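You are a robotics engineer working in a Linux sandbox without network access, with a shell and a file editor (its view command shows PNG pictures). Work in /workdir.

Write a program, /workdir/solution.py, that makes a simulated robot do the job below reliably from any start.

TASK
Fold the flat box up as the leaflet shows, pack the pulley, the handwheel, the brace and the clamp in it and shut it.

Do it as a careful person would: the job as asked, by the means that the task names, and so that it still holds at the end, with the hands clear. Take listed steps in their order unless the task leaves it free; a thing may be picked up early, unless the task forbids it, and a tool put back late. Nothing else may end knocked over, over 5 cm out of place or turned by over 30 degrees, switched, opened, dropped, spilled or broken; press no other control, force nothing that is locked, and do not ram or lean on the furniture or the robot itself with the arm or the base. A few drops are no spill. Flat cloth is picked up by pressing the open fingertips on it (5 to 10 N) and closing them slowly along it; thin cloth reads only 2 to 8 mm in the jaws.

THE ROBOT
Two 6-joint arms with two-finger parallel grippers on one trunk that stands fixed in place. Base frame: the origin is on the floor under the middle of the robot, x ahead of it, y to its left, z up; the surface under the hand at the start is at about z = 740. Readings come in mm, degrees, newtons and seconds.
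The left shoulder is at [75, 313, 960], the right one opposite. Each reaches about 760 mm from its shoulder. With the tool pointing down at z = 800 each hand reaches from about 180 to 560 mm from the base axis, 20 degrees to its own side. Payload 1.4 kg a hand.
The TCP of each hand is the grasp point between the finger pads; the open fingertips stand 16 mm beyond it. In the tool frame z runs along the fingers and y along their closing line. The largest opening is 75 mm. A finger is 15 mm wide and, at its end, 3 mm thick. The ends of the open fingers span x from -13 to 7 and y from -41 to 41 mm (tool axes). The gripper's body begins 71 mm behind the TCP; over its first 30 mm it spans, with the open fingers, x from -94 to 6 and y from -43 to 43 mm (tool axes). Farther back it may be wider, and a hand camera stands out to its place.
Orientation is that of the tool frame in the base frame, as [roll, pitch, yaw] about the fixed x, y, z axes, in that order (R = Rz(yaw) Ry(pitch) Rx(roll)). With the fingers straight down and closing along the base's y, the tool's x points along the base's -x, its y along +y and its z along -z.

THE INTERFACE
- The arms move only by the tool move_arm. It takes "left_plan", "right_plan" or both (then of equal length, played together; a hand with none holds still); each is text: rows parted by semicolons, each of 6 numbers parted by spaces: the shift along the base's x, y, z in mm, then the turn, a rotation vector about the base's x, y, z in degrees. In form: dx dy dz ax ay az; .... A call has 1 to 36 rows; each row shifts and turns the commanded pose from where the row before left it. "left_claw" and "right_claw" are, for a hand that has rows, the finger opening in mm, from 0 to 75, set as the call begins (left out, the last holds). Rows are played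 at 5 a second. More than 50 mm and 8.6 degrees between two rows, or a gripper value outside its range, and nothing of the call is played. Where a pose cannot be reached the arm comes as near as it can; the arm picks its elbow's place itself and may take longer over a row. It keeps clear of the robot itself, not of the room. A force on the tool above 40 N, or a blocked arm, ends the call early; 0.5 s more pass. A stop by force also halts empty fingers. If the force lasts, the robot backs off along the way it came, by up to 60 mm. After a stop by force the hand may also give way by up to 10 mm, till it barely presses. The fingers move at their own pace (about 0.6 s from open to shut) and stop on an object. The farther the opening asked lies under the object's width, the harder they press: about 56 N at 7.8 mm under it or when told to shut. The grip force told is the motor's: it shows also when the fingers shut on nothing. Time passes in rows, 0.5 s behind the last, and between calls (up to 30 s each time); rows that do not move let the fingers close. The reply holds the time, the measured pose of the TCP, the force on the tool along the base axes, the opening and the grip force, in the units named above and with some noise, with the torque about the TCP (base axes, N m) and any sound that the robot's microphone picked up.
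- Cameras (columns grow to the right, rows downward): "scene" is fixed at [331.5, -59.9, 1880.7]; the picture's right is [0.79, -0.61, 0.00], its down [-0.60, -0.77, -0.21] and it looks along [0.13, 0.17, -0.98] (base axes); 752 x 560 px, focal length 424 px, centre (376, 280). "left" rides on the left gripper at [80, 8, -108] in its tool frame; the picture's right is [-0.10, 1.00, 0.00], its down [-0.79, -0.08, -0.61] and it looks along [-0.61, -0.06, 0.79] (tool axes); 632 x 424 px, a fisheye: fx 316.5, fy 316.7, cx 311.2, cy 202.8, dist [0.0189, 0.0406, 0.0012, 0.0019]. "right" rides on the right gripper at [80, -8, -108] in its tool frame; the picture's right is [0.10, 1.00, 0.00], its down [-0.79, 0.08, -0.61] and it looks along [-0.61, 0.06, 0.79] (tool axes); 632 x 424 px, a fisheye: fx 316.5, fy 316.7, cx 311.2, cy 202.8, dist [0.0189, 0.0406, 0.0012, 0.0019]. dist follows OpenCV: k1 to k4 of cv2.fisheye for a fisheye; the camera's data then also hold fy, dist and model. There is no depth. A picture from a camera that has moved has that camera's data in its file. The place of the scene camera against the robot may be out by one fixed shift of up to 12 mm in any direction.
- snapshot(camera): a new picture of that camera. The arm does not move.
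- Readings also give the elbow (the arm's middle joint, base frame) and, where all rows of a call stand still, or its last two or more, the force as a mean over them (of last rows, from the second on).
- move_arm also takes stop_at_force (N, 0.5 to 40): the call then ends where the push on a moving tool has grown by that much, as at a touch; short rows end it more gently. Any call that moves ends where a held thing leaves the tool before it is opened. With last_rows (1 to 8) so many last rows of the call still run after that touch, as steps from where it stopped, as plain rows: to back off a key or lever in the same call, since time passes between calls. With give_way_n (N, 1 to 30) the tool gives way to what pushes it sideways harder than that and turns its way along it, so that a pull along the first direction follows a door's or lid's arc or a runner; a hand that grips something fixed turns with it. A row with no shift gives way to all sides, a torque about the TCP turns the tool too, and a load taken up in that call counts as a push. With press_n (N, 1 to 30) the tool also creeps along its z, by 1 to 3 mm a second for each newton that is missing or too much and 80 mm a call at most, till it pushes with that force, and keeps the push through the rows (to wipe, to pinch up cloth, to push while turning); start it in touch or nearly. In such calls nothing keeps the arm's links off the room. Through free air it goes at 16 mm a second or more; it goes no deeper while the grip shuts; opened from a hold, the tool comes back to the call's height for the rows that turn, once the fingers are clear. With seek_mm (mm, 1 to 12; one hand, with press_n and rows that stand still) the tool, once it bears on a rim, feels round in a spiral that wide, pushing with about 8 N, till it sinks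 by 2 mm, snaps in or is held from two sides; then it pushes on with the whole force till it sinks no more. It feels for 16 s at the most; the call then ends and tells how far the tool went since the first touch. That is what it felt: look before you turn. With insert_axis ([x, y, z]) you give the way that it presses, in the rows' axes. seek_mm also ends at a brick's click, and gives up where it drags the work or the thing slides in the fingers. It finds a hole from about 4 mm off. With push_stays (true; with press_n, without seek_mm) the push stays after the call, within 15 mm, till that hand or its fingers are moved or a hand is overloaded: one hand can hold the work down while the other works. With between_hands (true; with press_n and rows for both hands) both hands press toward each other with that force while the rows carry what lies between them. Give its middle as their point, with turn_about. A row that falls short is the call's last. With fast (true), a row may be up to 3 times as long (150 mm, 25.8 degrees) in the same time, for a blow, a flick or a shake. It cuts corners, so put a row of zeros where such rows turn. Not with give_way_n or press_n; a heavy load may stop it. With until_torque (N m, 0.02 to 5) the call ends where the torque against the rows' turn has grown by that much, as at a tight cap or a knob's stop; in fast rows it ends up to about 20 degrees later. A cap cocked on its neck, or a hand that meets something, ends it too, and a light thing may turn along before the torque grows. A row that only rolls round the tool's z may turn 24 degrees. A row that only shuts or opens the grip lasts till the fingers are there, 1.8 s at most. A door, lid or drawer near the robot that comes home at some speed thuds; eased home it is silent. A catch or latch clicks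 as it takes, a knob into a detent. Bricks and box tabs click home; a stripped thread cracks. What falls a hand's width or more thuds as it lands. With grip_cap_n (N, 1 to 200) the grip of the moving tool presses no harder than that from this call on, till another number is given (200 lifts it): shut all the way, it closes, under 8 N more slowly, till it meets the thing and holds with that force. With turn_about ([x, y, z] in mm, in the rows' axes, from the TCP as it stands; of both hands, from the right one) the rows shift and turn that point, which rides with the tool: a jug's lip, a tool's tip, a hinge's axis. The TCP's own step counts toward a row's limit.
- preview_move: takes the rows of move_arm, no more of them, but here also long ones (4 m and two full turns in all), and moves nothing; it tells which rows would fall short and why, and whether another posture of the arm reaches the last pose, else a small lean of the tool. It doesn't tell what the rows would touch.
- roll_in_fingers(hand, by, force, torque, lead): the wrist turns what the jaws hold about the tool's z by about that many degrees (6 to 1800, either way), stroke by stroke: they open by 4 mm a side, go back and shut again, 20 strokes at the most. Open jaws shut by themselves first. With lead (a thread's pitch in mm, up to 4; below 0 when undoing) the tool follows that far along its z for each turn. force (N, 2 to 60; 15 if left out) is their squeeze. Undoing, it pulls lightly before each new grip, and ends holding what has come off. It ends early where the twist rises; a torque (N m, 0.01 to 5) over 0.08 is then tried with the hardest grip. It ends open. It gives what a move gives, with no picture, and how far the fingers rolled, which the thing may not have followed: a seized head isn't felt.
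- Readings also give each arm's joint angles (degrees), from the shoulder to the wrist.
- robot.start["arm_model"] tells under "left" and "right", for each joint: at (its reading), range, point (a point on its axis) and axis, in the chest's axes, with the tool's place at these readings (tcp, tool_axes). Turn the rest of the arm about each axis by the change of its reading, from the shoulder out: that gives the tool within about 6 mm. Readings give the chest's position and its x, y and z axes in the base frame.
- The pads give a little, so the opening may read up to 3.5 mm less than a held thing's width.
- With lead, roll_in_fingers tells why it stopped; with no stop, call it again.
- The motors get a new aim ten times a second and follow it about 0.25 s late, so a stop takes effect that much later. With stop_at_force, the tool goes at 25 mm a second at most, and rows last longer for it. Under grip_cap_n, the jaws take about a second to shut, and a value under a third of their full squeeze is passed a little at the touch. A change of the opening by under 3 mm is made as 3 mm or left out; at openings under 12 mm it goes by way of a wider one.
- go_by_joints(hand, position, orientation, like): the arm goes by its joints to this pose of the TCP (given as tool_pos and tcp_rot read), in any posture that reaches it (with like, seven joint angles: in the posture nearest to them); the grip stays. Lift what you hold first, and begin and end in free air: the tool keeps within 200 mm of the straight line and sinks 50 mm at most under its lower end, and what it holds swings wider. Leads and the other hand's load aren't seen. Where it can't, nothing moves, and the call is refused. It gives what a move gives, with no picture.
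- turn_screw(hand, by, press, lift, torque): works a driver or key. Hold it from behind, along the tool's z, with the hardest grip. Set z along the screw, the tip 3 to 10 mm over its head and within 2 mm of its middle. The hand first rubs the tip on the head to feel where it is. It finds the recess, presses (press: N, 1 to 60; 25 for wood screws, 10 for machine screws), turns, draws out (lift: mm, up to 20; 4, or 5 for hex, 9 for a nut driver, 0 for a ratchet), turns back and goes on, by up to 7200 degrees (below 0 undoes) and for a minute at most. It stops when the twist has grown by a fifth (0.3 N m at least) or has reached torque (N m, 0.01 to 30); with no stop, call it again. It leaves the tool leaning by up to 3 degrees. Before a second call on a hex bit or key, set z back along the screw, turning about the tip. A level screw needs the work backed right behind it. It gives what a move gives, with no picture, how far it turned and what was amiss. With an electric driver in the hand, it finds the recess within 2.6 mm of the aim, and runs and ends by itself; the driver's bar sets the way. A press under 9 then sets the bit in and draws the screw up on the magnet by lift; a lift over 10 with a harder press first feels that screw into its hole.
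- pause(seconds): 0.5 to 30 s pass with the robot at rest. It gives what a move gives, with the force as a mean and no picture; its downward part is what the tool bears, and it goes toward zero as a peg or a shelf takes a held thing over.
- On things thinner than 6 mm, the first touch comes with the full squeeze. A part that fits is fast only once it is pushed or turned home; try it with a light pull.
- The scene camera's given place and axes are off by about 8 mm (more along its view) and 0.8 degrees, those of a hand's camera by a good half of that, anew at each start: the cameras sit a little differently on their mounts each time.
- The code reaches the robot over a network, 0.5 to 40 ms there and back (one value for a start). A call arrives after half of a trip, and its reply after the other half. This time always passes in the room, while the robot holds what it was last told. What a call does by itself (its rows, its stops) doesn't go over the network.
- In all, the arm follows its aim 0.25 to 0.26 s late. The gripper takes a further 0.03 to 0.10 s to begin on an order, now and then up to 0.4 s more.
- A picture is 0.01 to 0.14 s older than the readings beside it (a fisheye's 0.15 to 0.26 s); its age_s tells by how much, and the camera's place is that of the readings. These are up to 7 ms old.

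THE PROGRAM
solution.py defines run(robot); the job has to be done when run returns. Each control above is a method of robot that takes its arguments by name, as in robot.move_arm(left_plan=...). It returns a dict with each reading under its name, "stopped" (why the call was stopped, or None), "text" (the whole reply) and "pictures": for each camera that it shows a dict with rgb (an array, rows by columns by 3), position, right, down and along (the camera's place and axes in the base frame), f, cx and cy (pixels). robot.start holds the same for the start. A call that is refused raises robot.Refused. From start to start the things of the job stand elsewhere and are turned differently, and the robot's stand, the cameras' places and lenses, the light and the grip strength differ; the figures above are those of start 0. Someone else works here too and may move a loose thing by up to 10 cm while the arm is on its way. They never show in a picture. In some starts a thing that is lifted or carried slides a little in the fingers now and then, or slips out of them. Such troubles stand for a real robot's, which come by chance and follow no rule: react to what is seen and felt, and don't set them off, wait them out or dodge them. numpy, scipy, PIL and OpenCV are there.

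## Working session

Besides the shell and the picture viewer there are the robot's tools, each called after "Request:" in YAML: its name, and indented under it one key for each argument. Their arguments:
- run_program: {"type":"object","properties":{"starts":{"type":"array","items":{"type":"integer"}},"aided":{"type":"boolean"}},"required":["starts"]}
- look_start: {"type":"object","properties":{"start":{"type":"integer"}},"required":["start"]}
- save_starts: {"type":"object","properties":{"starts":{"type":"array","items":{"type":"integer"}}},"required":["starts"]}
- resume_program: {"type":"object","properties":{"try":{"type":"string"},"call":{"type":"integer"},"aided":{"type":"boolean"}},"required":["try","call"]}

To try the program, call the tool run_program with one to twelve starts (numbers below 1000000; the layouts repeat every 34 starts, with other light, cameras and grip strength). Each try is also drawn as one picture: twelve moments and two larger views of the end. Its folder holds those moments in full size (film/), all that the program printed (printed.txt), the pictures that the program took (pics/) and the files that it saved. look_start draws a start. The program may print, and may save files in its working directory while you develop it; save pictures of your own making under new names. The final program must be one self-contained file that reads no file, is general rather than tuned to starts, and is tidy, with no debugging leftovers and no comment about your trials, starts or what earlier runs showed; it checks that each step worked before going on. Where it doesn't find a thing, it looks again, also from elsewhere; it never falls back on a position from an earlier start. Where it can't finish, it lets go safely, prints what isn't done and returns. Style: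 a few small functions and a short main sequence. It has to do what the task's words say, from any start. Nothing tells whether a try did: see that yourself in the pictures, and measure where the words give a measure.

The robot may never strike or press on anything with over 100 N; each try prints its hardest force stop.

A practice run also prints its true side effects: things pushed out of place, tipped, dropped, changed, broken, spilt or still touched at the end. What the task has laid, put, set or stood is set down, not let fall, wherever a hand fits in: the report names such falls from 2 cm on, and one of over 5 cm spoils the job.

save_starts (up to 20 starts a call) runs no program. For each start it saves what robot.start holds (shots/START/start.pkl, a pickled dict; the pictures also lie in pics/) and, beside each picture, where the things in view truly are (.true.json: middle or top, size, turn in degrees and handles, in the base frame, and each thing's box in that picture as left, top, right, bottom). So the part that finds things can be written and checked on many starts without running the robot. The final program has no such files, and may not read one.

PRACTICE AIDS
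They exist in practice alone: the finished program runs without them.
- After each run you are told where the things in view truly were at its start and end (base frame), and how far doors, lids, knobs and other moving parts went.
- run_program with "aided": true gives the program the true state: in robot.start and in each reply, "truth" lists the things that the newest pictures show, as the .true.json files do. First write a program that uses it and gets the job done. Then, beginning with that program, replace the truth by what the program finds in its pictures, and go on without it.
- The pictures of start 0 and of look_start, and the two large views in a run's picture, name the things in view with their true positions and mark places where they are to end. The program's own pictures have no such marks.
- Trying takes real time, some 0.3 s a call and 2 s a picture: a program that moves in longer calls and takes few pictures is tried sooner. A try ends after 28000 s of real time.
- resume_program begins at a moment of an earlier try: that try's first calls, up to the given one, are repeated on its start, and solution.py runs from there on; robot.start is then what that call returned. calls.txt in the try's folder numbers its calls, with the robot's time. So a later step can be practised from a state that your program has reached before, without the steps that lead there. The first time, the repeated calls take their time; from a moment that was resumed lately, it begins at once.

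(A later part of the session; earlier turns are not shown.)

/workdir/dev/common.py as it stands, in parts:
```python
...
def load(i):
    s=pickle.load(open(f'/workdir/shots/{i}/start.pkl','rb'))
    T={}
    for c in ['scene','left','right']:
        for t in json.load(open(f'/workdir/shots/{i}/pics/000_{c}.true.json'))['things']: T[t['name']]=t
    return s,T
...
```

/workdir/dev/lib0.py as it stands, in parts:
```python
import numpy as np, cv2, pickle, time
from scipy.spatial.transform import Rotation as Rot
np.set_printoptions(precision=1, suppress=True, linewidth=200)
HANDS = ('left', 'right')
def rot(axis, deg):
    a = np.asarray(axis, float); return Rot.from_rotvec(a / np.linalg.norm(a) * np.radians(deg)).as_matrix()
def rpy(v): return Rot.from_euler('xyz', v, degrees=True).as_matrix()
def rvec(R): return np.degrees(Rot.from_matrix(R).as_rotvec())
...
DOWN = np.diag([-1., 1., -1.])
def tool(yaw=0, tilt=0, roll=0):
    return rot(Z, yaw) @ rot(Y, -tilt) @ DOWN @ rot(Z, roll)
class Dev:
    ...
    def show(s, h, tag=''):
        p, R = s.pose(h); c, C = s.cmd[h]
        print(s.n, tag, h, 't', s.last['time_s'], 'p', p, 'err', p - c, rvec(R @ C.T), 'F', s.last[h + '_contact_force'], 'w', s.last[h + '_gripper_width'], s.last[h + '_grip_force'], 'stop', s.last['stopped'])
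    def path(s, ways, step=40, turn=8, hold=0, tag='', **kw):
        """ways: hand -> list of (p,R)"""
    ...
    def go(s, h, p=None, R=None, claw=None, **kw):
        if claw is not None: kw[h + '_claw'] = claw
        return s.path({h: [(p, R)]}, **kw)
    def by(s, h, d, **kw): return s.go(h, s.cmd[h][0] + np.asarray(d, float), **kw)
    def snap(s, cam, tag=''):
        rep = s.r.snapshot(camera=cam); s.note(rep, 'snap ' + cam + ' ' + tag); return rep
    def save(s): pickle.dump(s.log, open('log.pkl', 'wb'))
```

```bash
cd /workdir; ls runs/003_start5 runs/003_start5/*/; cut -c1-900 runs/003_start5/printed.txt; head -12 runs/003_start5/calls.txt | cut -c1-200
```

```text
runs/003_start5:
calls.txt
film
film.png
log.pkl
pics
printed.txt
solution.py

runs/003_start5/film/:
00_0s.png
01_3s.png
02_3s.png
03_10s.png
04_16s.png
05_16s.png
06_21s.png
07_21s.png
08_27s.png
09_33s.png
10_33s.png
11_36s.png

runs/003_start5/pics/:
000_left.json
000_left.png
000_right.json
000_right.png
000_scene.json
000_scene.png
002_scene.json
002_scene.png
004_left.json
004_left.png
006_left.json
006_left.png
010_left.json
010_left.png
013_left.json
013_left.png
015_left.json
015_left.png
016_right.json
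016_right.png
019_left.json
019_left.png
022_right.json
022_right.png
025_right.json
025_right.png
033_right.json
033_right.png
dict_keys(['stopped', 'text', 'time_s', 'left_tool_pos', 'left_tcp_rot', 'left_contact_force', 'left_torque', 'left_gripper_width', 'left_grip_force', 'left_joint angles', 'left_elbow', 'right_tool_pos', 'right_tcp_rot', 'right_contact_force', 'right_torque', 'right_gripper_width', 'right_grip_force', 'right_joint angles', 'right_elbow', 'chest position', 'chest axes', 'truth', 'pictures', 'arm_model'])
1  left t 3.0 p [250.7 480.  999.7] err [ 0.7  0.  -0.3] [ 0.2 -0.  -0.1] F [-2.6, -2.4, -1.2] w 74.9 0.1 stop None
1  right t 3.0 p [ 249.7 -479.9  999.3] err [-0.3  0.1 -0.7] [-0.2 -0.  -0.2] F [0.4, -0.6, -0.4] w 74.9 0.0 stop None
0.7115676403045654 dict_keys(['stopped', 'text', 'time_s', 'left_tool_pos', 'left_tcp_rot', 'left_contact_force', 'left_torque', 'left_gripper_width', 'left_grip_force', 'left_joint angles', 'left_elbow', 'right_tool_pos', 'right_tcp_rot', 'right_contact_force', 'right_torque', 'right_gripper_width', 'right_grip_force', 'right_joint angles', 'right_elbow', "left joints allow a turn about the tool's z of", "right joints allow a turn about the tool's z of", 'chest position', 'chest axes', 'truth', 'pictures']) time_s: 3.0
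left_tool_pos: [250.7, 480.0, 999.7]
left_tcp_rot: [179.8, 0.1, -160.1]
left_contact_force: [-2.6, -2.4, -1.2]
left_torque: [0.03, -0.06, 0.04]
left_gripper_width: 74.9
left_grip_force: 0.1
left_joint angles: [-40.0, 6.6, 0.0, 93.1, 80.1, 90.2, -20.0]
left_elbow: [98.9, 332.1, 1222.0]
right_tool_pos: [249.7, -479.9, 999.3]
right_tcp_rot: [-179.8, 0.1, 159.8]
right_contact_force: [0.4, -0.6, -0.4]
right_torque: [0.02, -0.03, 0.01]
right_gripper_width: 74.9
right_grip_force: 0.0
right_joint angles: [-40.1, 6.5, 0.0, 93.3, 80.0, 90.2, -19.9]
right_elbow: [98.1, -332.0, 1222.0]
left joints allow a turn about the tool's z of: [100.0, -150.0]
right joints allow a turn about the tool's z of: [150.0, -100.0]
chest position: [-0.1, 0.0, 960.2]
chest axes: [[1.0, 0.0, 0.0], [0.0, 1.0, 0.0], [0.0, 0.0, 1.0]] dict_keys([])
0.4451131820678711 dict_keys(['stopped', 'text', 'taken', 'truth', 'pictures']) taken
[{'name': 'flat box', 'centre': [483.0, -30.0, 741.0], 'size': [193.0, 168.0, 3.0], 'yaw': 174.0, 'tilt': 0, 'foot_top_z': [740.0, 743.0]}, {'name': 'pulley', 'centre': [395.0, 237.0, 753.0], 'size': [42.0, 42.0, 18.0], 'yaw': 27.0, 'tilt': 0, 'foot_top_z': [744.0, 762.0]}, {'name': 'flat box inside', 'top': [483.0, -31.0, 743.0], 'size': [166.0, 131.0], 'yaw': 174.0}, {'name': 'handwheel', 'centre': [465.0, 272.0, 753.0], 'size': [44.0, 40.0, 18.0], 'yaw': 37.0, 'tilt': 0, 'foot_top_z': [744.0, 762.0]}, {'name': 'brace', 'centre': [360.0, 306.0, 753.0], 'size': [40.0, 40.0, 18.0], 'yaw': 19.0, 'tilt': 0, 'foot_top_z': [744.0, 762.0]}, {'name': 'clamp', 'centre': [429.0, 342.0, 753.0], 'size': [46.0, 26.0, 18.0], 'yaw': 52.0, 'tilt': 0, 'foot_top_z': [744.0, 762.0]}, {'name': 'folded teal t-shirt', 'centre': [461.0, -641.0, 771.0], 'size': [215.0, 244.0, 21.0], 'yaw': -89.0, 'tilt':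 0, '
3  left t 6.1 p [557.9  99.  959.3] err [-2.1 -1.  -0.7] [0.1 0.2 0.2] F [-8.0, 3.2, -3.3] w 74.9 0.2 stop None
5  left t 7.3 p [636.5  76.5 938.4] err [-63.5  16.5   8.4] [0.7 4.8 0.2] F [4.6, -2.0, -1.0] w 74.9 0.1 stop None
7  left t 9.9 p [320.3 268.  941. ] err [-59.7  18.   11. ] [4.3 0.9 0.6] F [4.5, 1.2, 0.2] w 74.9 0.1 stop None
8  right t 12.6 p [399.3 -78.7 899.1] err [-0.7  1.3 -0.9] [ 0.1 -0.  -0. ] F [-4.9, -3.1, -0.9] w 74.9 0.1 stop None
10  right t 15.7 p [399.4 -79.7 898.3] err [-0.6  0.3 -1.7] [-0.1  0.2 -0.2] F [-3.8, -2.9, -1.2] w 74.9 0.0 stop None
12  right t 17.9 p [399.7 -79.7 898.6] err [-0.3  0.3 -1.4] [-0.1  0.2  0.1] F [0.5, 0.6, -0.1] w 0.0 44.2 stop None
15  right t 20.8 p [399.9 -78.9 899.1] err [-0.1  1.1 -0.9] [-0.   0.2  0.1] F [-5.1, -3.4, -1.1] w 0.0 44.7 stop None
17  left t 24.1 p [ 189.   496.9 1011.7] err [-61.   16.9  11.7] [-1.5  3.6 -0.3] F [-1.8, -2.8, -2.0] w 74.9 0.1 stop None
18  right t 25.1 p [428.1 -62.5 901.6] err [-51.9 -32.5   1.6] [  0.9  -6.6 -13. ] F [0.3, -0.1, 1.6] w 74.9 0.1 stop None
20  right t 27.0 p [ 347.7 -290.6  849.9] err [-52.3 -30.6  -0.1] [ -1.1  -6.4 -12.7] F [4.1, 0.1, -1.0] w 74.9 0.0 stop None
22  right t 28.1 p [ 267.3 -230.4  788.2] err [-52.7 -30.4  -1.8] [  1.   -6.4 -12.5] F [2.3, -0.7, -0.8] w 0.0 39.4 stop None
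23  STOP right t 30.7 p [ 266.5 -229.7  758.3] err [-53.5 -29.7  18.3] [  1.3  -5.9 -12.5] F [0.5, -0.6, 4.4] w 0.0 39.9 stop stopped in row 10 (right hand): the force on the tool changed by as much as was asked (hand on the robot's body); the commanded pose now lies on the row's line, as far along as the tool got
time_s: 30.7
left_tool_pos: [189.0, 497.4, 1011.6]
left_tcp_rot: [179.9, -3.9, -160.0]
left_contact_force: [0.3, -0.2, 0.0]
left_torque: [0.0, -0.01, -0.03]
left_gripper_width: 74.9
left_grip_force: 0.0
left_joint angles: [-50.0, 3.3, 0.0, 94.8, 85.3, 92.1, -30.0]
left_elbow: [83.1, 327.1, 1223.9]
right_tool_pos: [266.5, -229.7, 758.3]
right_tcp_rot: [178.1, 5.7, 167.4]
right_contact_force: [0.5, -0.6, 4.4]
right_torque: [0.0, 0.57, 0.03]
right_gripper_width: 0.0
right_grip_force: 39.9
right_joint angles: [14.2, 16.3, 0.0, 144.5, 13.2, 90.9, 26.7]
right_elbow: [151.0, -277.1, 1212.8]
right hand out of reach, approached as far as the arm can: row 10 (row 10: the arm would meet the robot's body; short by 4.0 mm and 0.0 degrees)
right joints allow a turn about the tool's z of: [90.0, 0.0]
chest position: [-0.1, 0.0, 960.2]
chest axes: [[1.0, 0.0, 0.0], [0.0, 1.0, 0.0], [0.0, 0.0, 1.0]]
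stopped in row 10 (right hand): the force on the tool changed by as much as was asked (hand on the robot's body); the commanded pose now lies on the row's line, as far along as the tool got
24  right t 32.0 p [ 266.5 -229.7  758.3] err [0. 0. 0.] [0. 0. 0.] F [0.5, -0.1, 4.7] w 0.0 39.9 stop None
25  right t 32.7 p [ 266.5 -229.7  758.3] err [0. 0. 3.] [0. 0. 0.] F [0.3, -0.7, 3.2] w 0.0 39.2 stop None
26  right t 34.0 p [ 266.5 -229.7  758.3] err [0. 0. 6.] [0. 0. 0.] F [0.4, -0.9, 4.2] w 0.0 39.7 stop None
27  right t 34.7 p [ 266.5 -229.7  758.3] err [0. 0. 9.] [0. 0. 0.] F [0.4, -0.9, 4.5] w 0.0 39.7 stop None
29  right t 36.0 p [ 267.4 -229.8  796.7] err [ 0.9 -0.1  7.4] [ 0.1 -0.2  0. ] F [0.5, -0.3, -2.0] w 0.0 38.9 stop None
{'stopped': None, 'text': "right hand would fall short: row 1 (row 1: the arm can't take that pose from this posture; short by 97.0 mm and 0.0 degrees; no clear posture reaches the last pose from here)", 'right hand would fall short': "row 1 (row 1: the arm can't take that pose from this posture; short by 97.0 mm and 0.0 degrees; no clear posture reaches the last pose from here)", 'truth': [{'name': 'flat box', 'centre': [483.0, -30.0, 741.0], 'size': [193.0, 168.0, 3.0], 'yaw': 174.0, 'tilt': 0, 'foot_top_z': [740.0, 743.0]}, {'name': 'pulley', 'centre': [395.0, 237.0, 753.0], 'size': [42.0, 42.0, 18.0], 'yaw': 27.0, 'tilt': 0, 'foot_top_z': [744.0, 762.0]}, {'name': 'flat box inside', 'top': [483.0, -31.0, 743.0], 'size': [166.0, 131.0], 'yaw': 174.0}, {'name': 'handwheel', 'centre': [465.0, 272.0, 753.0], 'size': [44.0, 40.0, 18.0], 'yaw': 37.0, 'tilt': 0, 'foot_top_z': [744.0, 762.0]
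1 3.0 s move_arm
2 3.0 s snapshot
3 6.1 s move_arm
4 6.1 s snapshot
5 7.3 s move_arm
6 7.3 s snapshot
7 9.9 s move_arm
8 12.6 s move_arm
9 12.6 s snapshot
10 15.7 s move_arm
11 15.7 s snapshot
12 17.9 s move_arm
```

```bash
cd /workdir; cat > dev/grid.py <<'E'
import sys, cv2, numpy as np, glob
# usage: grid.py cols scale files...
cols=int(sys.argv[1]); sc=float(sys.argv[2]); fs=sys.argv[3:]
ims=[]
for f in fs:
    im=cv2.imread(f); im=cv2.resize(im,None,fx=sc,fy=sc,interpolation=cv2.INTER_AREA if sc<1 else cv2.INTER_CUBIC)
    cv2.putText(im,f.split('/')[-1][:-4],(5,18),0,0.6,(0,255,255),2); ims.append(im)
h=max(i.shape[0] for i in ims); w=max(i.shape[1] for i in ims)
ims=[cv2.copyMakeBorder(i,0,h-i.shape[0],0,w-i.shape[1],0) for i in ims]
while len(ims)%cols: ims.append(np.zeros_like(ims[0]))
cv2.imwrite('/workdir/view/g.jpg',np.vstack([np.hstack(ims[k:k+cols]) for k in range(0,len(ims),cols)]),[1,90])
E
python3 dev/grid.py 3 1 runs/003_start5/pics/{006_left,010_left,013_left,015_left,016_right,019_left,022_right,025_right,033_right}.png
```

```text
(no output)
```

View /workdir/view/g.jpg

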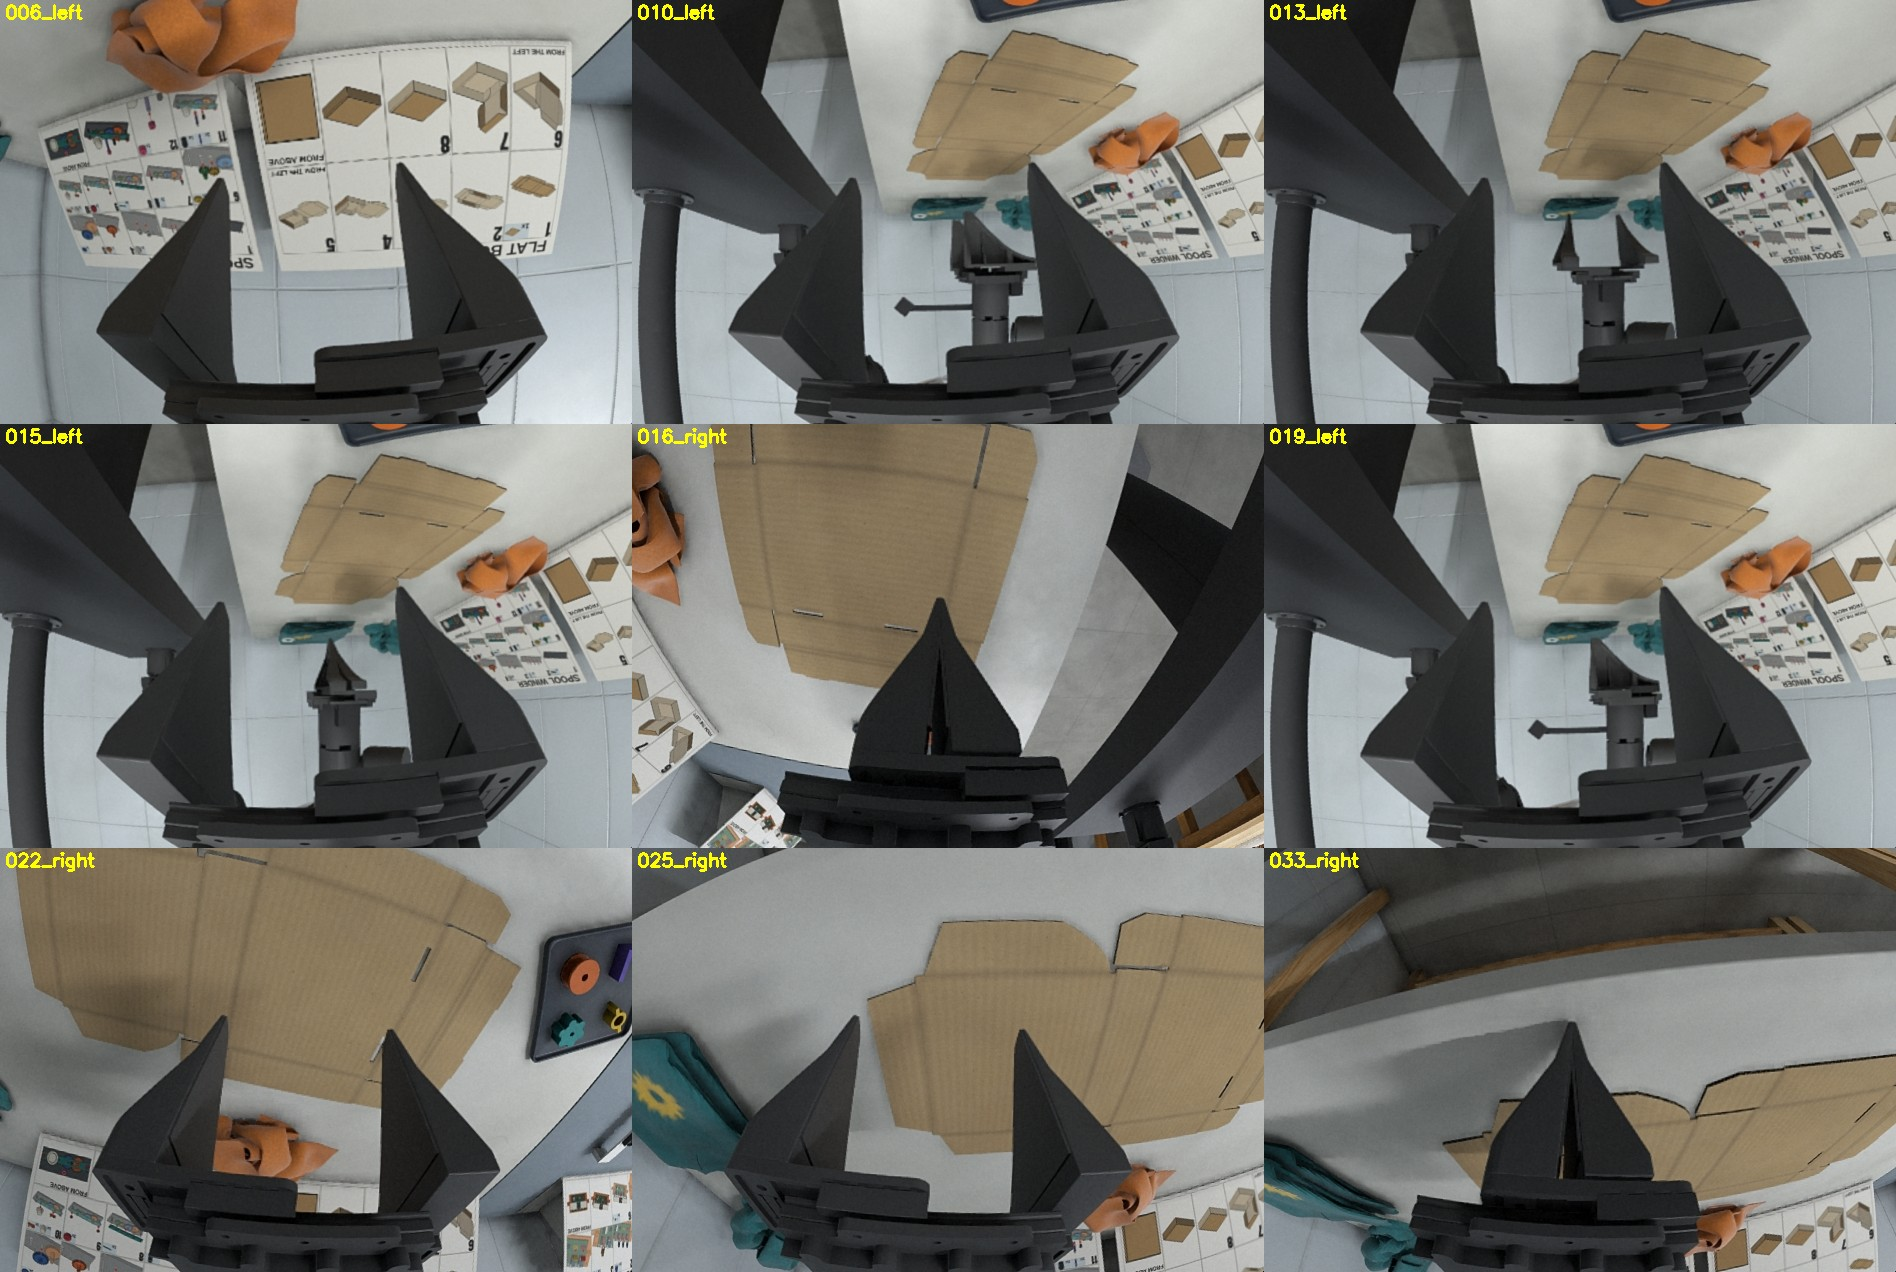

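View /workdir/runs/003_start5/film.png

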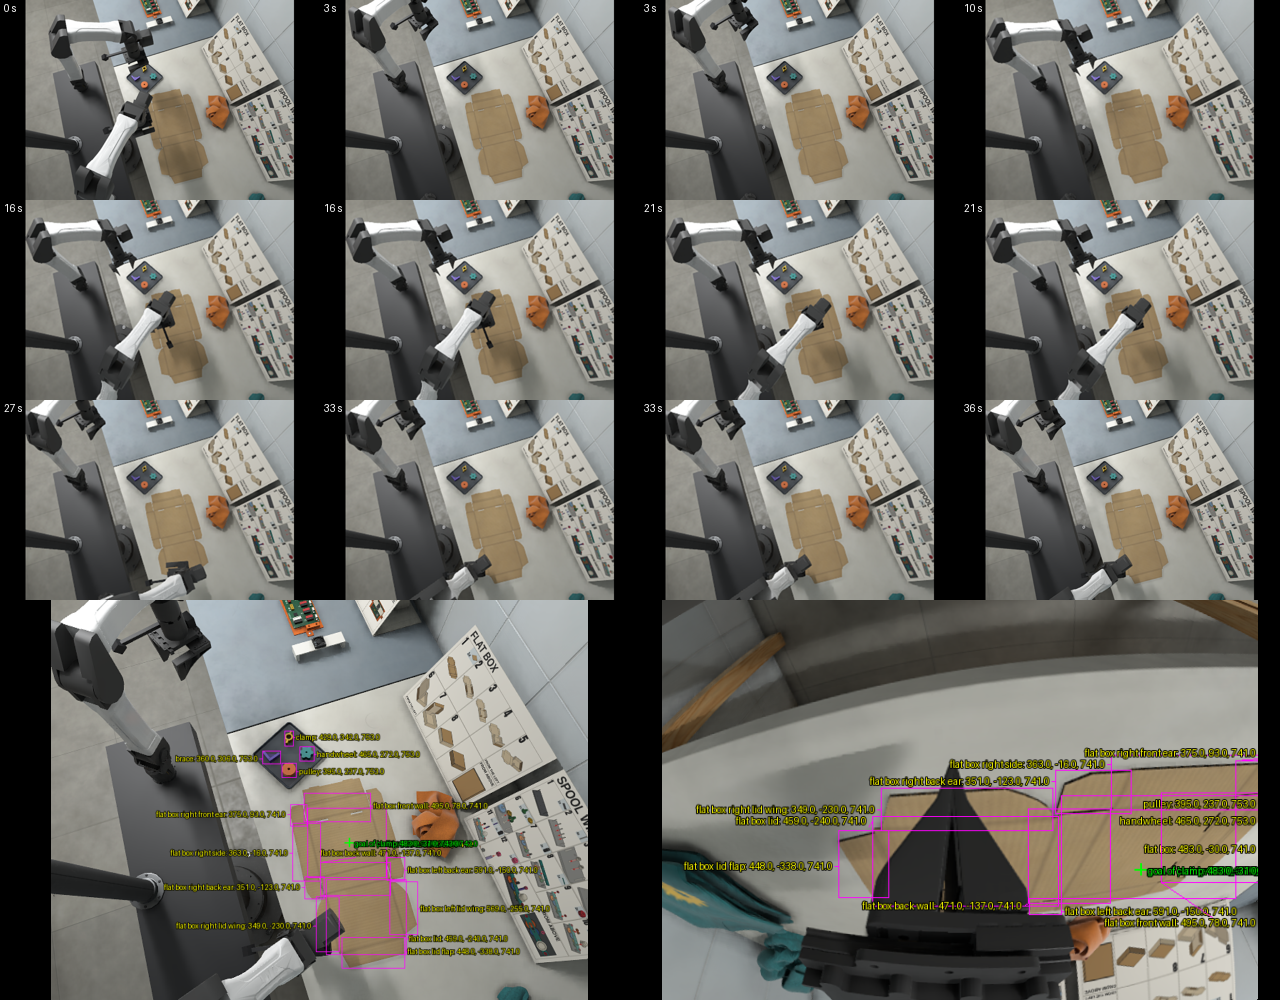

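```bash
cd /workdir; cat >> dev/lib0.py <<'E'
def ik(h, p, R):
    """joint angles (6) and smallest margin to limits"""
    m = 1 if h == 'left' else -1
    W = np.asarray(p, float) - R @ [44, 0, 166.3] - [60, 300 * m, 960]
    a = np.arctan2(W[1], W[0]); L = rot(Z, -np.degrees(a)) @ R
    z = L[:, 2]; s5 = np.arcsin(np.clip(z[1], -1, 1)); t = np.arctan2(z[0], -z[2])
    r = np.hypot(W[0], W[1]) - 20 - 74 * np.sin(t); zz = W[2] + 74 * np.cos(t)
    l1, l2 = 264., np.hypot(245, 60); D = np.hypot(r, zz)
    c = (D * D - l1 * l1 - l2 * l2) / (2 * l1 * l2)
    e = np.arccos(np.clip(c, -1, 1))
    q2 = np.arctan2(r, zz) - np.arctan2(l2 * np.sin(e), l1 + l2 * np.cos(e))
    q3 = e + np.arctan2(60, 245); q4 = np.pi - t - q2 - q3
    B = (rot(Y, -np.degrees(t)) @ rot(X, np.degrees(s5)) @ DOWN).T @ L
    q6 = np.arctan2(B[1, 0], B[0, 0])
    q = np.degrees([-m * a, q2, q3, q4, np.pi / 2 + m * s5, -m * q6])
    lo = np.array([-148, -88, 16, -88, 2, -118]); hi = np.array([173, 118, 175, 88, 178, 118])
    return q, min(np.min(q - lo), np.min(hi - q), (l1 + l2 - D) * (1 if c > 1 else 10))
def things(d): return {t['name']: t for t in d.last['truth']}
def angles(d): return {n[9:]: t['now'] for n, t in things(d).items() if 'now' in t and abs(t['now']) > 0.5}
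class Box:
    def __init__(s, d):
        b = things(d)['flat box']; s.c = np.array([*b['centre'][:2], 740.]); s.yaw = b['yaw']; s.R = rot(Z, s.yaw)
    def __call__(s, x, y, z): return s.c + s.R @ [x, y, z]
def tip(p, R, y=0): return np.asarray(p, float) - R @ [0, y, 16]
E
cat > dev/t.py <<'E'
exec(open('dev/lib0.py').read())
log=pickle.load(open('runs/003_start5/log.pkl','rb'))
for tag,r in log[::4]:
  if 'time_s' in r:
    for h in HANDS: print(ik(h,r[h+'_tool_pos'],rpy(r[h+'_tcp_rot'])), r[h+'_joint angles'])
E
python3 dev/t.py
```

```text
(array([-40. ,   6.7,  93. ,  80.1,  90.2, -20.1]), np.float64(7.858410422758581)) [-40.0, 6.6, 0.0, 93.1, 80.1, 90.2, -20.0]
(array([-40.1,   6.5,  93.3,  80. ,  90.2, -19.9]), np.float64(7.969769008490431)) [-40.1, 6.5, 0.0, 93.3, 80.0, 90.2, -19.9]
(array([22.7, 65.7, 19.1, 55.7, 98.1, 10. ]), np.float64(3.074188817648462)) [22.7, 65.8, 0.0, 18.9, 55.8, 98.2, 10.0]
(array([-40.1,   6.5,  93.3,  80. ,  90.2, -19.9]), np.float64(7.991064608175435)) [-40.1, 6.6, 0.0, 93.3, 80.0, 90.2, -19.9]
(array([-50.1,   3.3,  94.8,  85.4,  91.8, -30.3]), np.float64(2.6235282162380713)) [-50.1, 3.3, 0.0, 94.8, 85.4, 91.8, -30.3]
(array([29.9, 40.7, 67.8, 71.7, 89.9, 29.8]), np.float64(16.346667629377563)) [29.9, 40.7, 0.0, 67.8, 71.7, 90.0, 29.8]
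(array([-50. ,   3.3,  94.8,  85.2,  92. , -30. ]), np.float64(2.7845576158217114)) [-50.0, 3.3, 0.0, 94.8, 85.3, 92.1, -30.0]
(array([ 14.3,  16.4, 144.4,  13.3,  90.9,  26.7]), np.float64(30.56810845800382)) [14.2, 16.3, 0.0, 144.5, 13.2, 90.9, 26.7]
(array([-50. ,   3.3,  94.8,  85.2,  92. , -30. ]), np.float64(2.7845576158217114)) [-50.0, 3.3, 0.0, 94.8, 85.3, 92.1, -30.0]
(array([ 14.2,   7.9, 141.8,  24.1,  90.9,  26.6]), np.float64(33.15103153345123)) [14.2, 7.8, 0.0, 141.9, 24.1, 90.9, 26.7]
```

```bash
cd /workdir; cat > dev/e2.py <<'E'
def run(robot):
    d = Dev(robot)
    d.path({'left': [([250, 480, 1000], tool(20))], 'right': [([250, -480, 1000], tool(-20))]})
    d.snap('scene'); B = Box(d)
    R = tool(40, 20)
    p = tip(B(0, 20, 3), R); print(ik('right', p, R))
    d.go('right', p + [0, 0, 100], R)
    d.go('right', p + [0, 0, 12], R, hold=2)
    for k in range(12): d.by('right', [0, 0, -2.5], hold=3)
    d.by('right', [0, 0, 8], hold=3)
    for k in range(3):
        d.by('right', [-20, 0, 0], step=5, hold=2); print(things(d)['flat box'])
    d.by('right', [0, 0, 40]); d.go('right', [300, -300, 900], tool(0))
    d.snap('scene'); B = Box(d)
    # left holds the floor
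    RL = tool(-50, 25); p = tip(B(-10, -50, 3), RL); print(ik('left', p, RL))
    d.go('left', p + [0, 0, 120], RL, claw=0); d.go('left', p + [0, 0, 10], RL); d.go('left', p + [0, 0, -10], RL, step=4, hold=3)
    # right: closed fingers at the near side's edge, closing line across the edge
    R = rot(B.R[:, 0], 25) @ rot(Z, B.yaw - 90) @ DOWN
    p = tip(B(160, 30, 0), R); print(ik('right', p, R), R)
    d.go('right', p + [0, 0, 100], R, claw=0); d.go('right', p + [0, 0, 10], R)
    d.go('right', p + [0, 0, -4], R, step=3, hold=3)
    d.snap('right'); d.snap('scene')
    for x in (150, 147, 144, 141):
        d.go('right', tip(B(x, 30, -3), R), R, step=3, hold=2); print(things(d)['flat box'], angles(d))
    for a in (8, 16, 24, 32, 45):
        d.go('right', tip(B(96.5 + 45 * np.cos(np.radians(a)), 30, 45 * np.sin(np.radians(a)) - 3), R), R, step=3, hold=2); print(angles(d))
    d.snap('right'); d.snap('scene')
    d.save()
E
cat dev/lib0.py dev/e2.py > solution.py
```

```text
(no output)
```

Request:
run_program:
  starts: [5]
  aided: true

```text
start 5: the program ran to its end; ended at 56 s after 42 calls; force stops 0; side effects: flatbox is still touched; picture: runs/004_start5/film.png
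truly, at the start (base frame, mm): flat box middle [483.0, -30.0, 741.0], turned 174.0 degrees; pulley middle [395.0, 237.0, 753.0], turned 27.0 degrees; flat box inside top [483.0, -31.0, 743.0], turned 174.0 degrees; handwheel middle [465.0, 272.0, 753.0], turned 37.0 degrees; brace middle [360.0, 306.0, 753.0], turned 19.0 degrees; clamp middle [429.0, 342.0, 753.0], turned 52.0 degrees; order tray middle [412.0, 289.0, 745.0], turned 27.0 degrees; flat box right side middle [363.0, -16.0, 741.0], turned to 0.0 degrees (shut 90.0, open 0.0); flat box right back ear middle [351.0, -123.0, 741.0], turned to 0.0 degrees (shut 90.0, open 0.0); flat box right front ear middle [375.0, 93.0, 741.0], turned to -0.0 degrees (shut 90.0, open 0.0); flat box right lid wing middle [349.0, -230.0, 741.0], turned to 0.0 degrees (shut 90.0, open 0.0); flat box inner wall middle [501.0, 132.0, 741.0], turned to 0.0 degrees (shut 90.0, open 0.0); flat box back wall middle [471.0, -137.0, 741.0], turned to -0.0 degrees (shut 90.0, open 0.0); flat box wall top middle [498.0, 105.0, 741.0], turned to -0.0 degrees (shut 90.0, open 0.0); flat box front wall middle [495.0, 78.0, 741.0], turned to -0.0 degrees (shut 90.0, open 0.0); flat box lid middle [459.0, -240.0, 741.0], turned to 0.0 degrees (shut 90.0, open 0.0)
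truly, at the end (base frame, mm): flat box middle [452.0, -21.0, 741.0], turned 175.0 degrees; pulley middle [395.0, 237.0, 753.0], turned 27.0 degrees; flat box inside top [452.0, -23.0, 743.0], turned 175.0 degrees; handwheel middle [465.0, 272.0, 753.0], turned 37.0 degrees; brace middle [360.0, 306.0, 753.0], turned 19.0 degrees; clamp middle [429.0, 342.0, 753.0], turned 52.0 degrees; flat box front wall middle [461.0, 86.0, 741.0], turned to 0.0 degrees (shut 90.0, open 0.0); flat box wall top middle [463.0, 114.0, 742.0], turned to -0.0 degrees (shut 90.0, open 0.0); flat box inner wall middle [466.0, 141.0, 742.0], turned to -0.0 degrees (shut 90.0, open 0.0); flat box left side middle [572.0, -31.0, 742.0], turned to 0.0 degrees (shut 90.0, open 0.0); flat box left front ear middle [581.0, 78.0, 742.0], turned to 0.0 degrees (shut 90.0, open 0.0); flat box right side middle [332.0, -11.0, 742.0], turned to 0.0 degrees (shut 90.0, open 0.0); flat box right front ear middle [341.0, 98.0, 742.0], turned to 0.0 degrees (shut 90.0, open 0.0); flat box right back ear middle [323.0, -119.0, 742.0], turned to 0.1 degrees (shut 90.0, open 0.0); flat box back wall middle [443.0, -129.0, 741.0], turned to 0.0 degrees (shut 90.0, open 0.0); flat box right lid wing middle [324.0, -226.0, 742.0], turned to 0.0 degrees (shut 90.0, open 0.0)
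truly, parts that move: flat box right side turns from 90 (shut) to 0 (open) degrees: 0 at the start, 0 to 0 on the way, 0 at the end; flat box right back ear turns from 90 (shut) to 0 (open) degrees: 0 at the start, 0 to 0.1 on the way, 0.1 at the end; flat box right front ear turns from 90 (shut) to 0 (open) degrees: -0 at the start, -0 to -0 on the way, 0 at the end; flat box right lid wing turns from 90 (shut) to 0 (open) degrees: 0 at the start, 0 to 0 on the way, 0 at the end; flat box inner wall turns from 90 (shut) to 0 (open) degrees: 0 at the start, 0 to 0 on the way, -0 at the end; flat box back wall turns from 90 (shut) to 0 (open) degrees: -0 at the start, -0 to 0.1 on the way, 0 at the end; flat box wall top turns from 90 (shut) to 0 (open) degrees: -0 at the start, -0 to -0 on the way, -0 at the end; flat box front wall turns from 90 (shut) to 0 (open) degrees: -0 at the start, -0 to -0 on the way, 0 at the end
1.9, 0.3] w 0.0 44.6 stop None
25  left t 37.0 p [460.4  32.2 768.2] err [-0.6 -0.9  0.7] [-0.1 -0.3  0.5] F [0.2, -0.7, 2.5] w 0.0 43.8 stop None
26  left t 39.1 p [459.6  32.8 756.7] err [-1.4 -0.3  9.2] [ 0.  -0.   0.5] F [-7.3, 4.8, 19.3] w 0.0 44.3 stop None
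(array([ 57.8,  63.6,  69.2,  69.7, 101.1, -25. ]), np.float64(18.282438133026304)) [[-0.1 -1.  -0. ]
 [-0.9  0.1 -0.4]
 [ 0.4  0.  -0.9]]
27  right t 41.2 p [ 292.8 -126.5  871.4] err [  3.2 -96.3  16.9] [  7.1  -7.3 -30. ] F [-2.3, -1.4, 0.6] w 0.0 44.6 stop None
28  right t 42.0 p [ 292.4 -126.4  868.7] err [  2.8 -96.2 104.2] [  6.9  -7.2 -30. ] F [1.7, 2.9, -0.7] w 0.0 44.4 stop None
29  right t 44.1 p [ 292.4 -126.5  868.6] err [  2.8 -96.3 118.1] [  6.9  -7.2 -30. ] F [0.6, 0.7, 0.1] w 0.0 44.6 stop None
32  right t 45.8 p [ 292.4 -126.5  868.6] err [ -7.1 -95.4 117.1] [  6.9  -7.2 -30. ] F [0.1, -0.4, -0.5] w 0.0 44.7 stop None
{'name': 'flat box', 'centre': [452.0, -21.0, 741.0], 'size': [193.0, 168.0, 3.0], 'yaw': 175.0, 'tilt': 0, 'foot_top_z': [740.0, 743.0]} {}
33  right t 47.0 p [ 292.4 -126.5  868.6] err [-10.1 -95.2 117.1] [  6.9  -7.2 -30. ] F [1.0, 0.7, -0.2] w 0.0 44.4 stop None
{'name': 'flat box', 'centre': [452.0, -21.0, 741.0], 'size': [193.0, 168.0, 3.0], 'yaw': 175.0, 'tilt': 0, 'foot_top_z': [740.0, 743.0]} {}
34  right t 47.7 p [ 292.4 -126.5  868.6] err [-13.1 -94.9 117.1] [  6.9  -7.2 -30. ] F [0.4, 0.3, 0.1] w 0.0 44.5 stop None
{'name': 'flat box', 'centre': [452.0, -21.0, 741.0], 'size': [193.0, 168.0, 3.0], 'yaw': 175.0, 'tilt': 0, 'foot_top_z': [740.0, 743.0]} {}
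35  right t 48.4 p [ 292.3 -126.5  868.6] err [-16.2 -94.6 117.1] [  6.9  -7.2 -30. ] F [0.8, 0.9, 0.7] w 0.0 44.8 stop None
{'name': 'flat box', 'centre': [452.0, -21.0, 741.0], 'size': [193.0, 168.0, 3.0], 'yaw': 175.0, 'tilt': 0, 'foot_top_z': [740.0, 743.0]} {}
36  right t 49.9 p [ 292.5 -126.   872.4] err [-15.9 -94.1 114.6] [  6.8  -7.1 -29.9] F [-0.2, -0.3, -0.8] w 0.0 44.2 stop None
{}
37  right t 51.4 p [ 294.  -125.9  878.8] err [-15.7 -93.9 114.9] [  6.9  -7.2 -30. ] F [0.3, 0.4, -0.9] w 0.0 44.3 stop None
{}
38  right t 52.9 p [ 295.5 -126.9  885.3] err [-16.4 -94.7 115.5] [  6.8  -7.2 -30. ] F [-0.7, 0.9, -0.6] w 0.0 45.0 stop None
{}
39  right t 54.5 p [ 298.6 -126.7  890.7] err [-16.2 -94.3 115.4] [  6.9  -7.1 -30.1] F [-0.5, -0.8, -1.6] w 0.0 44.5 stop None
{}
40  right t 56.2 p [ 305.  -127.6  899.8] err [-16.1 -94.6 116.5] [  7.   -7.2 -30. ] F [-3.0, -2.0, -0.4] w 0.0 45.0 stop None
{}
```

```bash
cd /workdir; cut -c1-170 runs/004_start5/printed.txt | head -32; python3 - <<'E'
import pickle
log=pickle.load(open('runs/004_start5/log.pkl','rb'))
print([l for l in log[26][1]['text'].split('\n') if 'reach' in l])
E
```

```text
1  left t 3.0 p [250.7 480.  999.7] err [ 0.7  0.  -0.3] [ 0.2 -0.  -0.1] F [-2.6, -2.4, -1.2] w 74.9 0.1 stop None
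1  right t 3.0 p [ 249.7 -479.9  999.3] err [-0.3  0.1 -0.7] [-0.2 -0.  -0.2] F [0.4, -0.6, -0.4] w 74.9 0.0 stop None
(array([30.3, 51.2, 82.7, 26.4, 86.7, -9.1]), np.float64(61.59677856585815))
3  right t 6.1 p [475.4 -55.1 858. ] err [-1.3 -1.7 -0. ] [ 0.   0.3 -0.1] F [-6.6, -3.5, 0.3] w 74.9 0.1 stop None
4  right t 7.6 p [476.1 -54.  771. ] err [-0.6 -0.6  1. ] [ 0.1 -0.  -0.1] F [-0.4, -0.7, 0.7] w 74.9 0.0 stop None
5  right t 8.9 p [476. -54. 769.] err [-0.7 -0.6  1.5] [ 0.1  0.1 -0.1] F [-1.7, -1.1, 2.9] w 74.9 0.0 stop None
6  right t 10.2 p [475.9 -53.8 765.1] err [-0.8 -0.4  0.1] [ 0.   0.1 -0.1] F [-2.6, -0.5, 0.0] w 74.9 0.0 stop None
7  right t 11.6 p [475.7 -53.6 763.3] err [-1.  -0.2  0.8] [ 0.1  0.1 -0.1] F [0.2, 0.5, 1.4] w 74.9 0.2 stop None
8  right t 12.9 p [476.1 -53.6 760.8] err [-0.6 -0.2  0.8] [ 0.   0.1 -0.1] F [0.4, 0.4, 1.2] w 74.9 0.1 stop None
9  right t 14.2 p [476.4 -53.6 757.9] err [-0.3 -0.2  0.4] [ 0.1  0.1 -0.1] F [-1.3, -0.4, 0.9] w 74.9 0.0 stop None
10  right t 15.5 p [476.2 -53.4 756.9] err [-0.5  0.   1.9] [ 0.1  0.1 -0.1] F [0.1, -0.3, 3.4] w 74.9 0.0 stop None
11  right t 16.8 p [476.1 -53.4 756.4] err [-0.6  0.   3.9] [ 0.1  0.1 -0.1] F [-0.9, -0.7, 5.7] w 74.9 0.1 stop None
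12  right t 18.1 p [476.  -53.7 755.7] err [-0.7 -0.3  5.7] [ 0.   0.1 -0.1] F [-1.9, -1.2, 9.2] w 74.9 0.0 stop None
13  right t 19.4 p [475.9 -53.6 755.2] err [-0.8 -0.2  7.7] [ 0.1  0.2 -0. ] F [-2.5, -2.5, 13.6] w 74.9 0.1 stop None
14  right t 20.8 p [475.7 -53.9 754.4] err [-1.  -0.5  9.4] [ 0.   0.3 -0. ] F [-5.8, -4.0, 18.1] w 74.9 0.2 stop None
15  right t 22.1 p [475.5 -53.9 754. ] err [-1.2 -0.5 11.5] [-0.   0.4 -0. ] F [-3.0, -1.6, 20.5] w 74.9 0.1 stop None
16  right t 23.4 p [475.5 -53.7 753.1] err [-1.2 -0.3 13.1] [-0.1  0.4 -0.1] F [-9.0, -4.7, 25.7] w 74.9 0.0 stop None
17  right t 24.7 p [475.8 -53.5 755.1] err [-0.9 -0.1  7.1] [ 0.   0.3 -0. ] F [-1.2, -0.4, 14.3] w 74.9 0.0 stop None
18  right t 26.4 p [472.6 -51.4 756. ] err [15.9  2.   8. ] [ 0.7 -3.4 -0.2] F [3.8, -1.7, 8.6] w 74.9 0.0 stop None
{'name': 'flat box', 'centre': [483.0, -30.0, 741.0], 'size': [193.0, 168.0, 3.0], 'yaw': 174.0, 'tilt': 0, 'foot_top_z': [740.0, 743.0]}
19  right t 28.1 p [456.2 -46.8 756.1] err [19.5  6.6  8.1] [ 1.5 -4.6 -0.7] F [3.6, 0.0, 6.3] w 74.9 0.1 stop None
{'name': 'flat box', 'centre': [471.0, -24.0, 741.0], 'size': [193.0, 168.0, 3.0], 'yaw': 174.0, 'tilt': 0, 'foot_top_z': [740.0, 743.0]}
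20  right t 29.8 p [436.  -44.6 755.6] err [19.3  8.8  7.6] [ 2.1 -4.4 -0.7] F [4.1, 0.1, 5.4] w 74.9 0.1 stop None
{'name': 'flat box', 'centre': [454.0, -21.0, 741.0], 'size': [193.0, 168.0, 3.0], 'yaw': 175.0, 'tilt': 0, 'foot_top_z': [740.0, 743.0]}
21  right t 30.6 p [417.1 -54.8 787.6] err [ 0.4 -1.4 -0.4] [-0.4 -0.2 -0.3] F [0.0, 0.7, -3.0] w 74.9 0.1 stop None
22  right t 32.7 p [ 298.8 -298.1  899. ] err [-1.2  1.9 -1. ] [0.1 0.  0. ] F [2.3, 0.5, -1.3] w 74.9 0.1 stop None
(array([ 32.6,  47.6,  90.8,  17.6,  82.7, -15.9]), np.float64(70.36994375418942))
24  left t 35.9 p [460.4  32.7 876.6] err [-0.6 -0.4 -0.9] [-0.1 -0.1  0.5] F [1.1, -1.9, 0.3] w 0.0 44.6 stop None
25  left t 37.0 p [460.4  32.2 768.2] err [-0.6 -0.9  0.7] [-0.1 -0.3  0.5] F [0.2, -0.7, 2.5] w 0.0 43.8 stop None
26  left t 39.1 p [459.6  32.8 756.7] err [-1.4 -0.3  9.2] [ 0.  -0.   0.5] F [-7.3, 4.8, 19.3] w 0.0 44.3 stop None
(array([ 57.8,  63.6,  69.2,  69.7, 101.1, -25. ]), np.float64(18.282438133026304)) [[-0.1 -1.  -0. ]
 [-0.9  0.1 -0.4]
['right hand out of reach, approached as far as the arm can: row 8 (row 8: the arm would meet the other arm; short by 24.0 mm and 7.0 degrees)']
```

```bash
cd /workdir; python3 - <<'E'
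s=open('dev/lib0.py').read()
s=s.replace("import numpy as np, cv2, pickle, time","import numpy as np, cv2, pickle, time\n_LOG = open('log.txt', 'w') if __name__ != '__main__' else None\ndef say(*a): print(*a, file=_LOG, flush=True)")
s=s.replace("        print(s.n, tag, h, 't', s.last['time_s'], 'p', p, 'err', p - c, rvec(R @ C.T), 'F', s.last[h + '_contact_force'], 'w', s.last[h + '_gripper_width'], s.last[h + '_grip_force'], 'stop', s.last['stopped'])",
"        say(s.n, tag, h[0], 'p', p, 'e', p - c, rvec(R @ C.T), 'F', s.last[h + '_contact_force'], 'w', s.last[h + '_gripper_width'], s.last['stopped'] or '', [l for l in s.last['text'].split('\\n') if 'reach' in l or 'sound' in l or 'heard' in l] or '', angles(s) if 'truth' in s.last else '')")
open('dev/lib0.py','w').write(s)
E
cat > dev/e2.py <<'E'
def run(robot):
    d = Dev(robot)
    d.path({'left': [([250, 480, 1000], tool(20))], 'right': [([250, -480, 1000], tool(-20))]})
    d.snap('scene'); B = Box(d)
    RL = tool(-50, 35); p = tip(B(-20, -75, 3), RL); say(ik('left', p, RL))
    d.go('left', p + [0, 0, 120], RL, claw=0); d.go('left', p + [0, 0, 10], RL); d.go('left', p + [0, 0, -8], RL, step=4, hold=3)
    R = rot(B.R[:, 0], 25) @ rot(Z, B.yaw - 90) @ DOWN
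    p = tip(B(160, 55, 0), R); say(ik('right', p, R), R)
    d.go('right', [330, -300, 900], R, claw=0)
    d.go('right', p + [0, 0, 100], R, claw=0); d.go('right', p + [0, 0, 10], R)
    d.go('right', p + [0, 0, -2], R, step=3, hold=3)
    d.snap('right'); d.snap('scene')
    for x in (150, 146, 142, 138, 134):
        d.go('right', tip(B(x, 55, -1), R), R, step=3, hold=2)
    for a in (8, 16, 24, 32, 45):
        d.go('right', tip(B(96.5 + 38 * np.cos(np.radians(a)), 55, 38 * np.sin(np.radians(a)) - 2), R), R, step=3, hold=2)
    d.snap('right'); d.snap('scene')
    d.save()
E
cat dev/lib0.py dev/e2.py > solution.py
```

```text
(no output)
```

Request:
run_program:
  starts: [5]
  aided: true

```text
start 5: the program ran to its end; ended at 30 s after 23 calls; force stops 0; side effects: flatbox is still touched; picture: runs/005_start5/film.png
truly, at the start (base frame, mm): flat box middle [483.0, -30.0, 741.0], turned 174.0 degrees; pulley middle [395.0, 237.0, 753.0], turned 27.0 degrees; flat box inside top [483.0, -31.0, 743.0], turned 174.0 degrees; handwheel middle [465.0, 272.0, 753.0], turned 37.0 degrees; brace middle [360.0, 306.0, 753.0], turned 19.0 degrees; clamp middle [429.0, 342.0, 753.0], turned 52.0 degrees; order tray middle [412.0, 289.0, 745.0], turned 27.0 degrees; flat box right side middle [363.0, -16.0, 741.0], turned to 0.0 degrees (shut 90.0, open 0.0); flat box right back ear middle [351.0, -123.0, 741.0], turned to 0.0 degrees (shut 90.0, open 0.0); flat box right front ear middle [375.0, 93.0, 741.0], turned to -0.0 degrees (shut 90.0, open 0.0); flat box right lid wing middle [349.0, -230.0, 741.0], turned to 0.0 degrees (shut 90.0, open 0.0); flat box inner wall middle [501.0, 132.0, 741.0], turned to 0.0 degrees (shut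 90.0, open 0.0); flat box back wall middle [471.0, -137.0, 741.0], turned to -0.0 degrees (shut 90.0, open 0.0); flat box wall top middle [498.0, 105.0, 741.0], turned to -0.0 degrees (shut 90.0, open 0.0); flat box front wall middle [495.0, 78.0, 741.0], turned to -0.0 degrees (shut 90.0, open 0.0); flat box lid middle [459.0, -240.0, 741.0], turned to 0.0 degrees (shut 90.0, open 0.0)
truly, at the end (base frame, mm): flat box middle [488.0, -33.0, 741.0], turned 173.0 degrees; pulley middle [395.0, 237.0, 753.0], turned 27.0 degrees; flat box inside top [487.0, -35.0, 743.0], turned 173.0 degrees; handwheel middle [465.0, 272.0, 753.0], turned 37.0 degrees; brace middle [360.0, 306.0, 753.0], turned 19.0 degrees; clamp middle [429.0, 342.0, 753.0], turned 52.0 degrees; flat box front wall middle [501.0, 75.0, 742.0], turned to 0.0 degrees (shut 90.0, open 0.0); flat box wall top middle [504.0, 102.0, 742.0], turned to -0.0 degrees (shut 90.0, open 0.0); flat box inner wall middle [507.0, 128.0, 742.0], turned to -0.0 degrees (shut 90.0, open 0.0); flat box left front ear middle [621.0, 62.0, 742.0], turned to 0.0 degrees (shut 90.0, open 0.0); flat box right front ear middle [381.0, 91.0, 742.0], turned to 0.0 degrees (shut 90.0, open 0.0); flat box left side middle [607.0, -48.0, 741.0], turned to 0.0 degrees (shut 90.0, open 0.0); flat box right back ear middle [355.0, -125.0, 742.0], turned to -0.0 degrees (shut 90.0, open 0.0); flat box right side middle [368.0, -18.0, 742.0], turned to 0.0 degrees (shut 90.0, open 0.0); flat box back wall middle [475.0, -140.0, 741.0], turned to -0.0 degrees (shut 90.0, open 0.0); flat box right lid wing middle [352.0, -232.0, 742.0], turned to -0.0 degrees (shut 90.0, open 0.0)
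truly, parts that move: flat box right side turns from 90 (shut) to 0 (open) degrees: 0 at the start, 0 to 0 on the way, 0 at the end; flat box right back ear turns from 90 (shut) to 0 (open) degrees: 0 at the start, 0 to 0 on the way, -0 at the end; flat box right front ear turns from 90 (shut) to 0 (open) degrees: -0 at the start, -0 to -0 on the way, 0 at the end; flat box right lid wing turns from 90 (shut) to 0 (open) degrees: 0 at the start, 0 to 0 on the way, -0 at the end; flat box inner wall turns from 90 (shut) to 0 (open) degrees: 0 at the start, 0 to 0 on the way, -0 at the end; flat box back wall turns from 90 (shut) to 0 (open) degrees: -0 at the start, -0 to -0 on the way, -0 at the end; flat box wall top turns from 90 (shut) to 0 (open) degrees: -0 at the start, -0 to -0 on the way, -0 at the end; flat box front wall turns from 90 (shut) to 0 (open) degrees: -0 at the start, -0 to -0 on the way, 0 at the end
```

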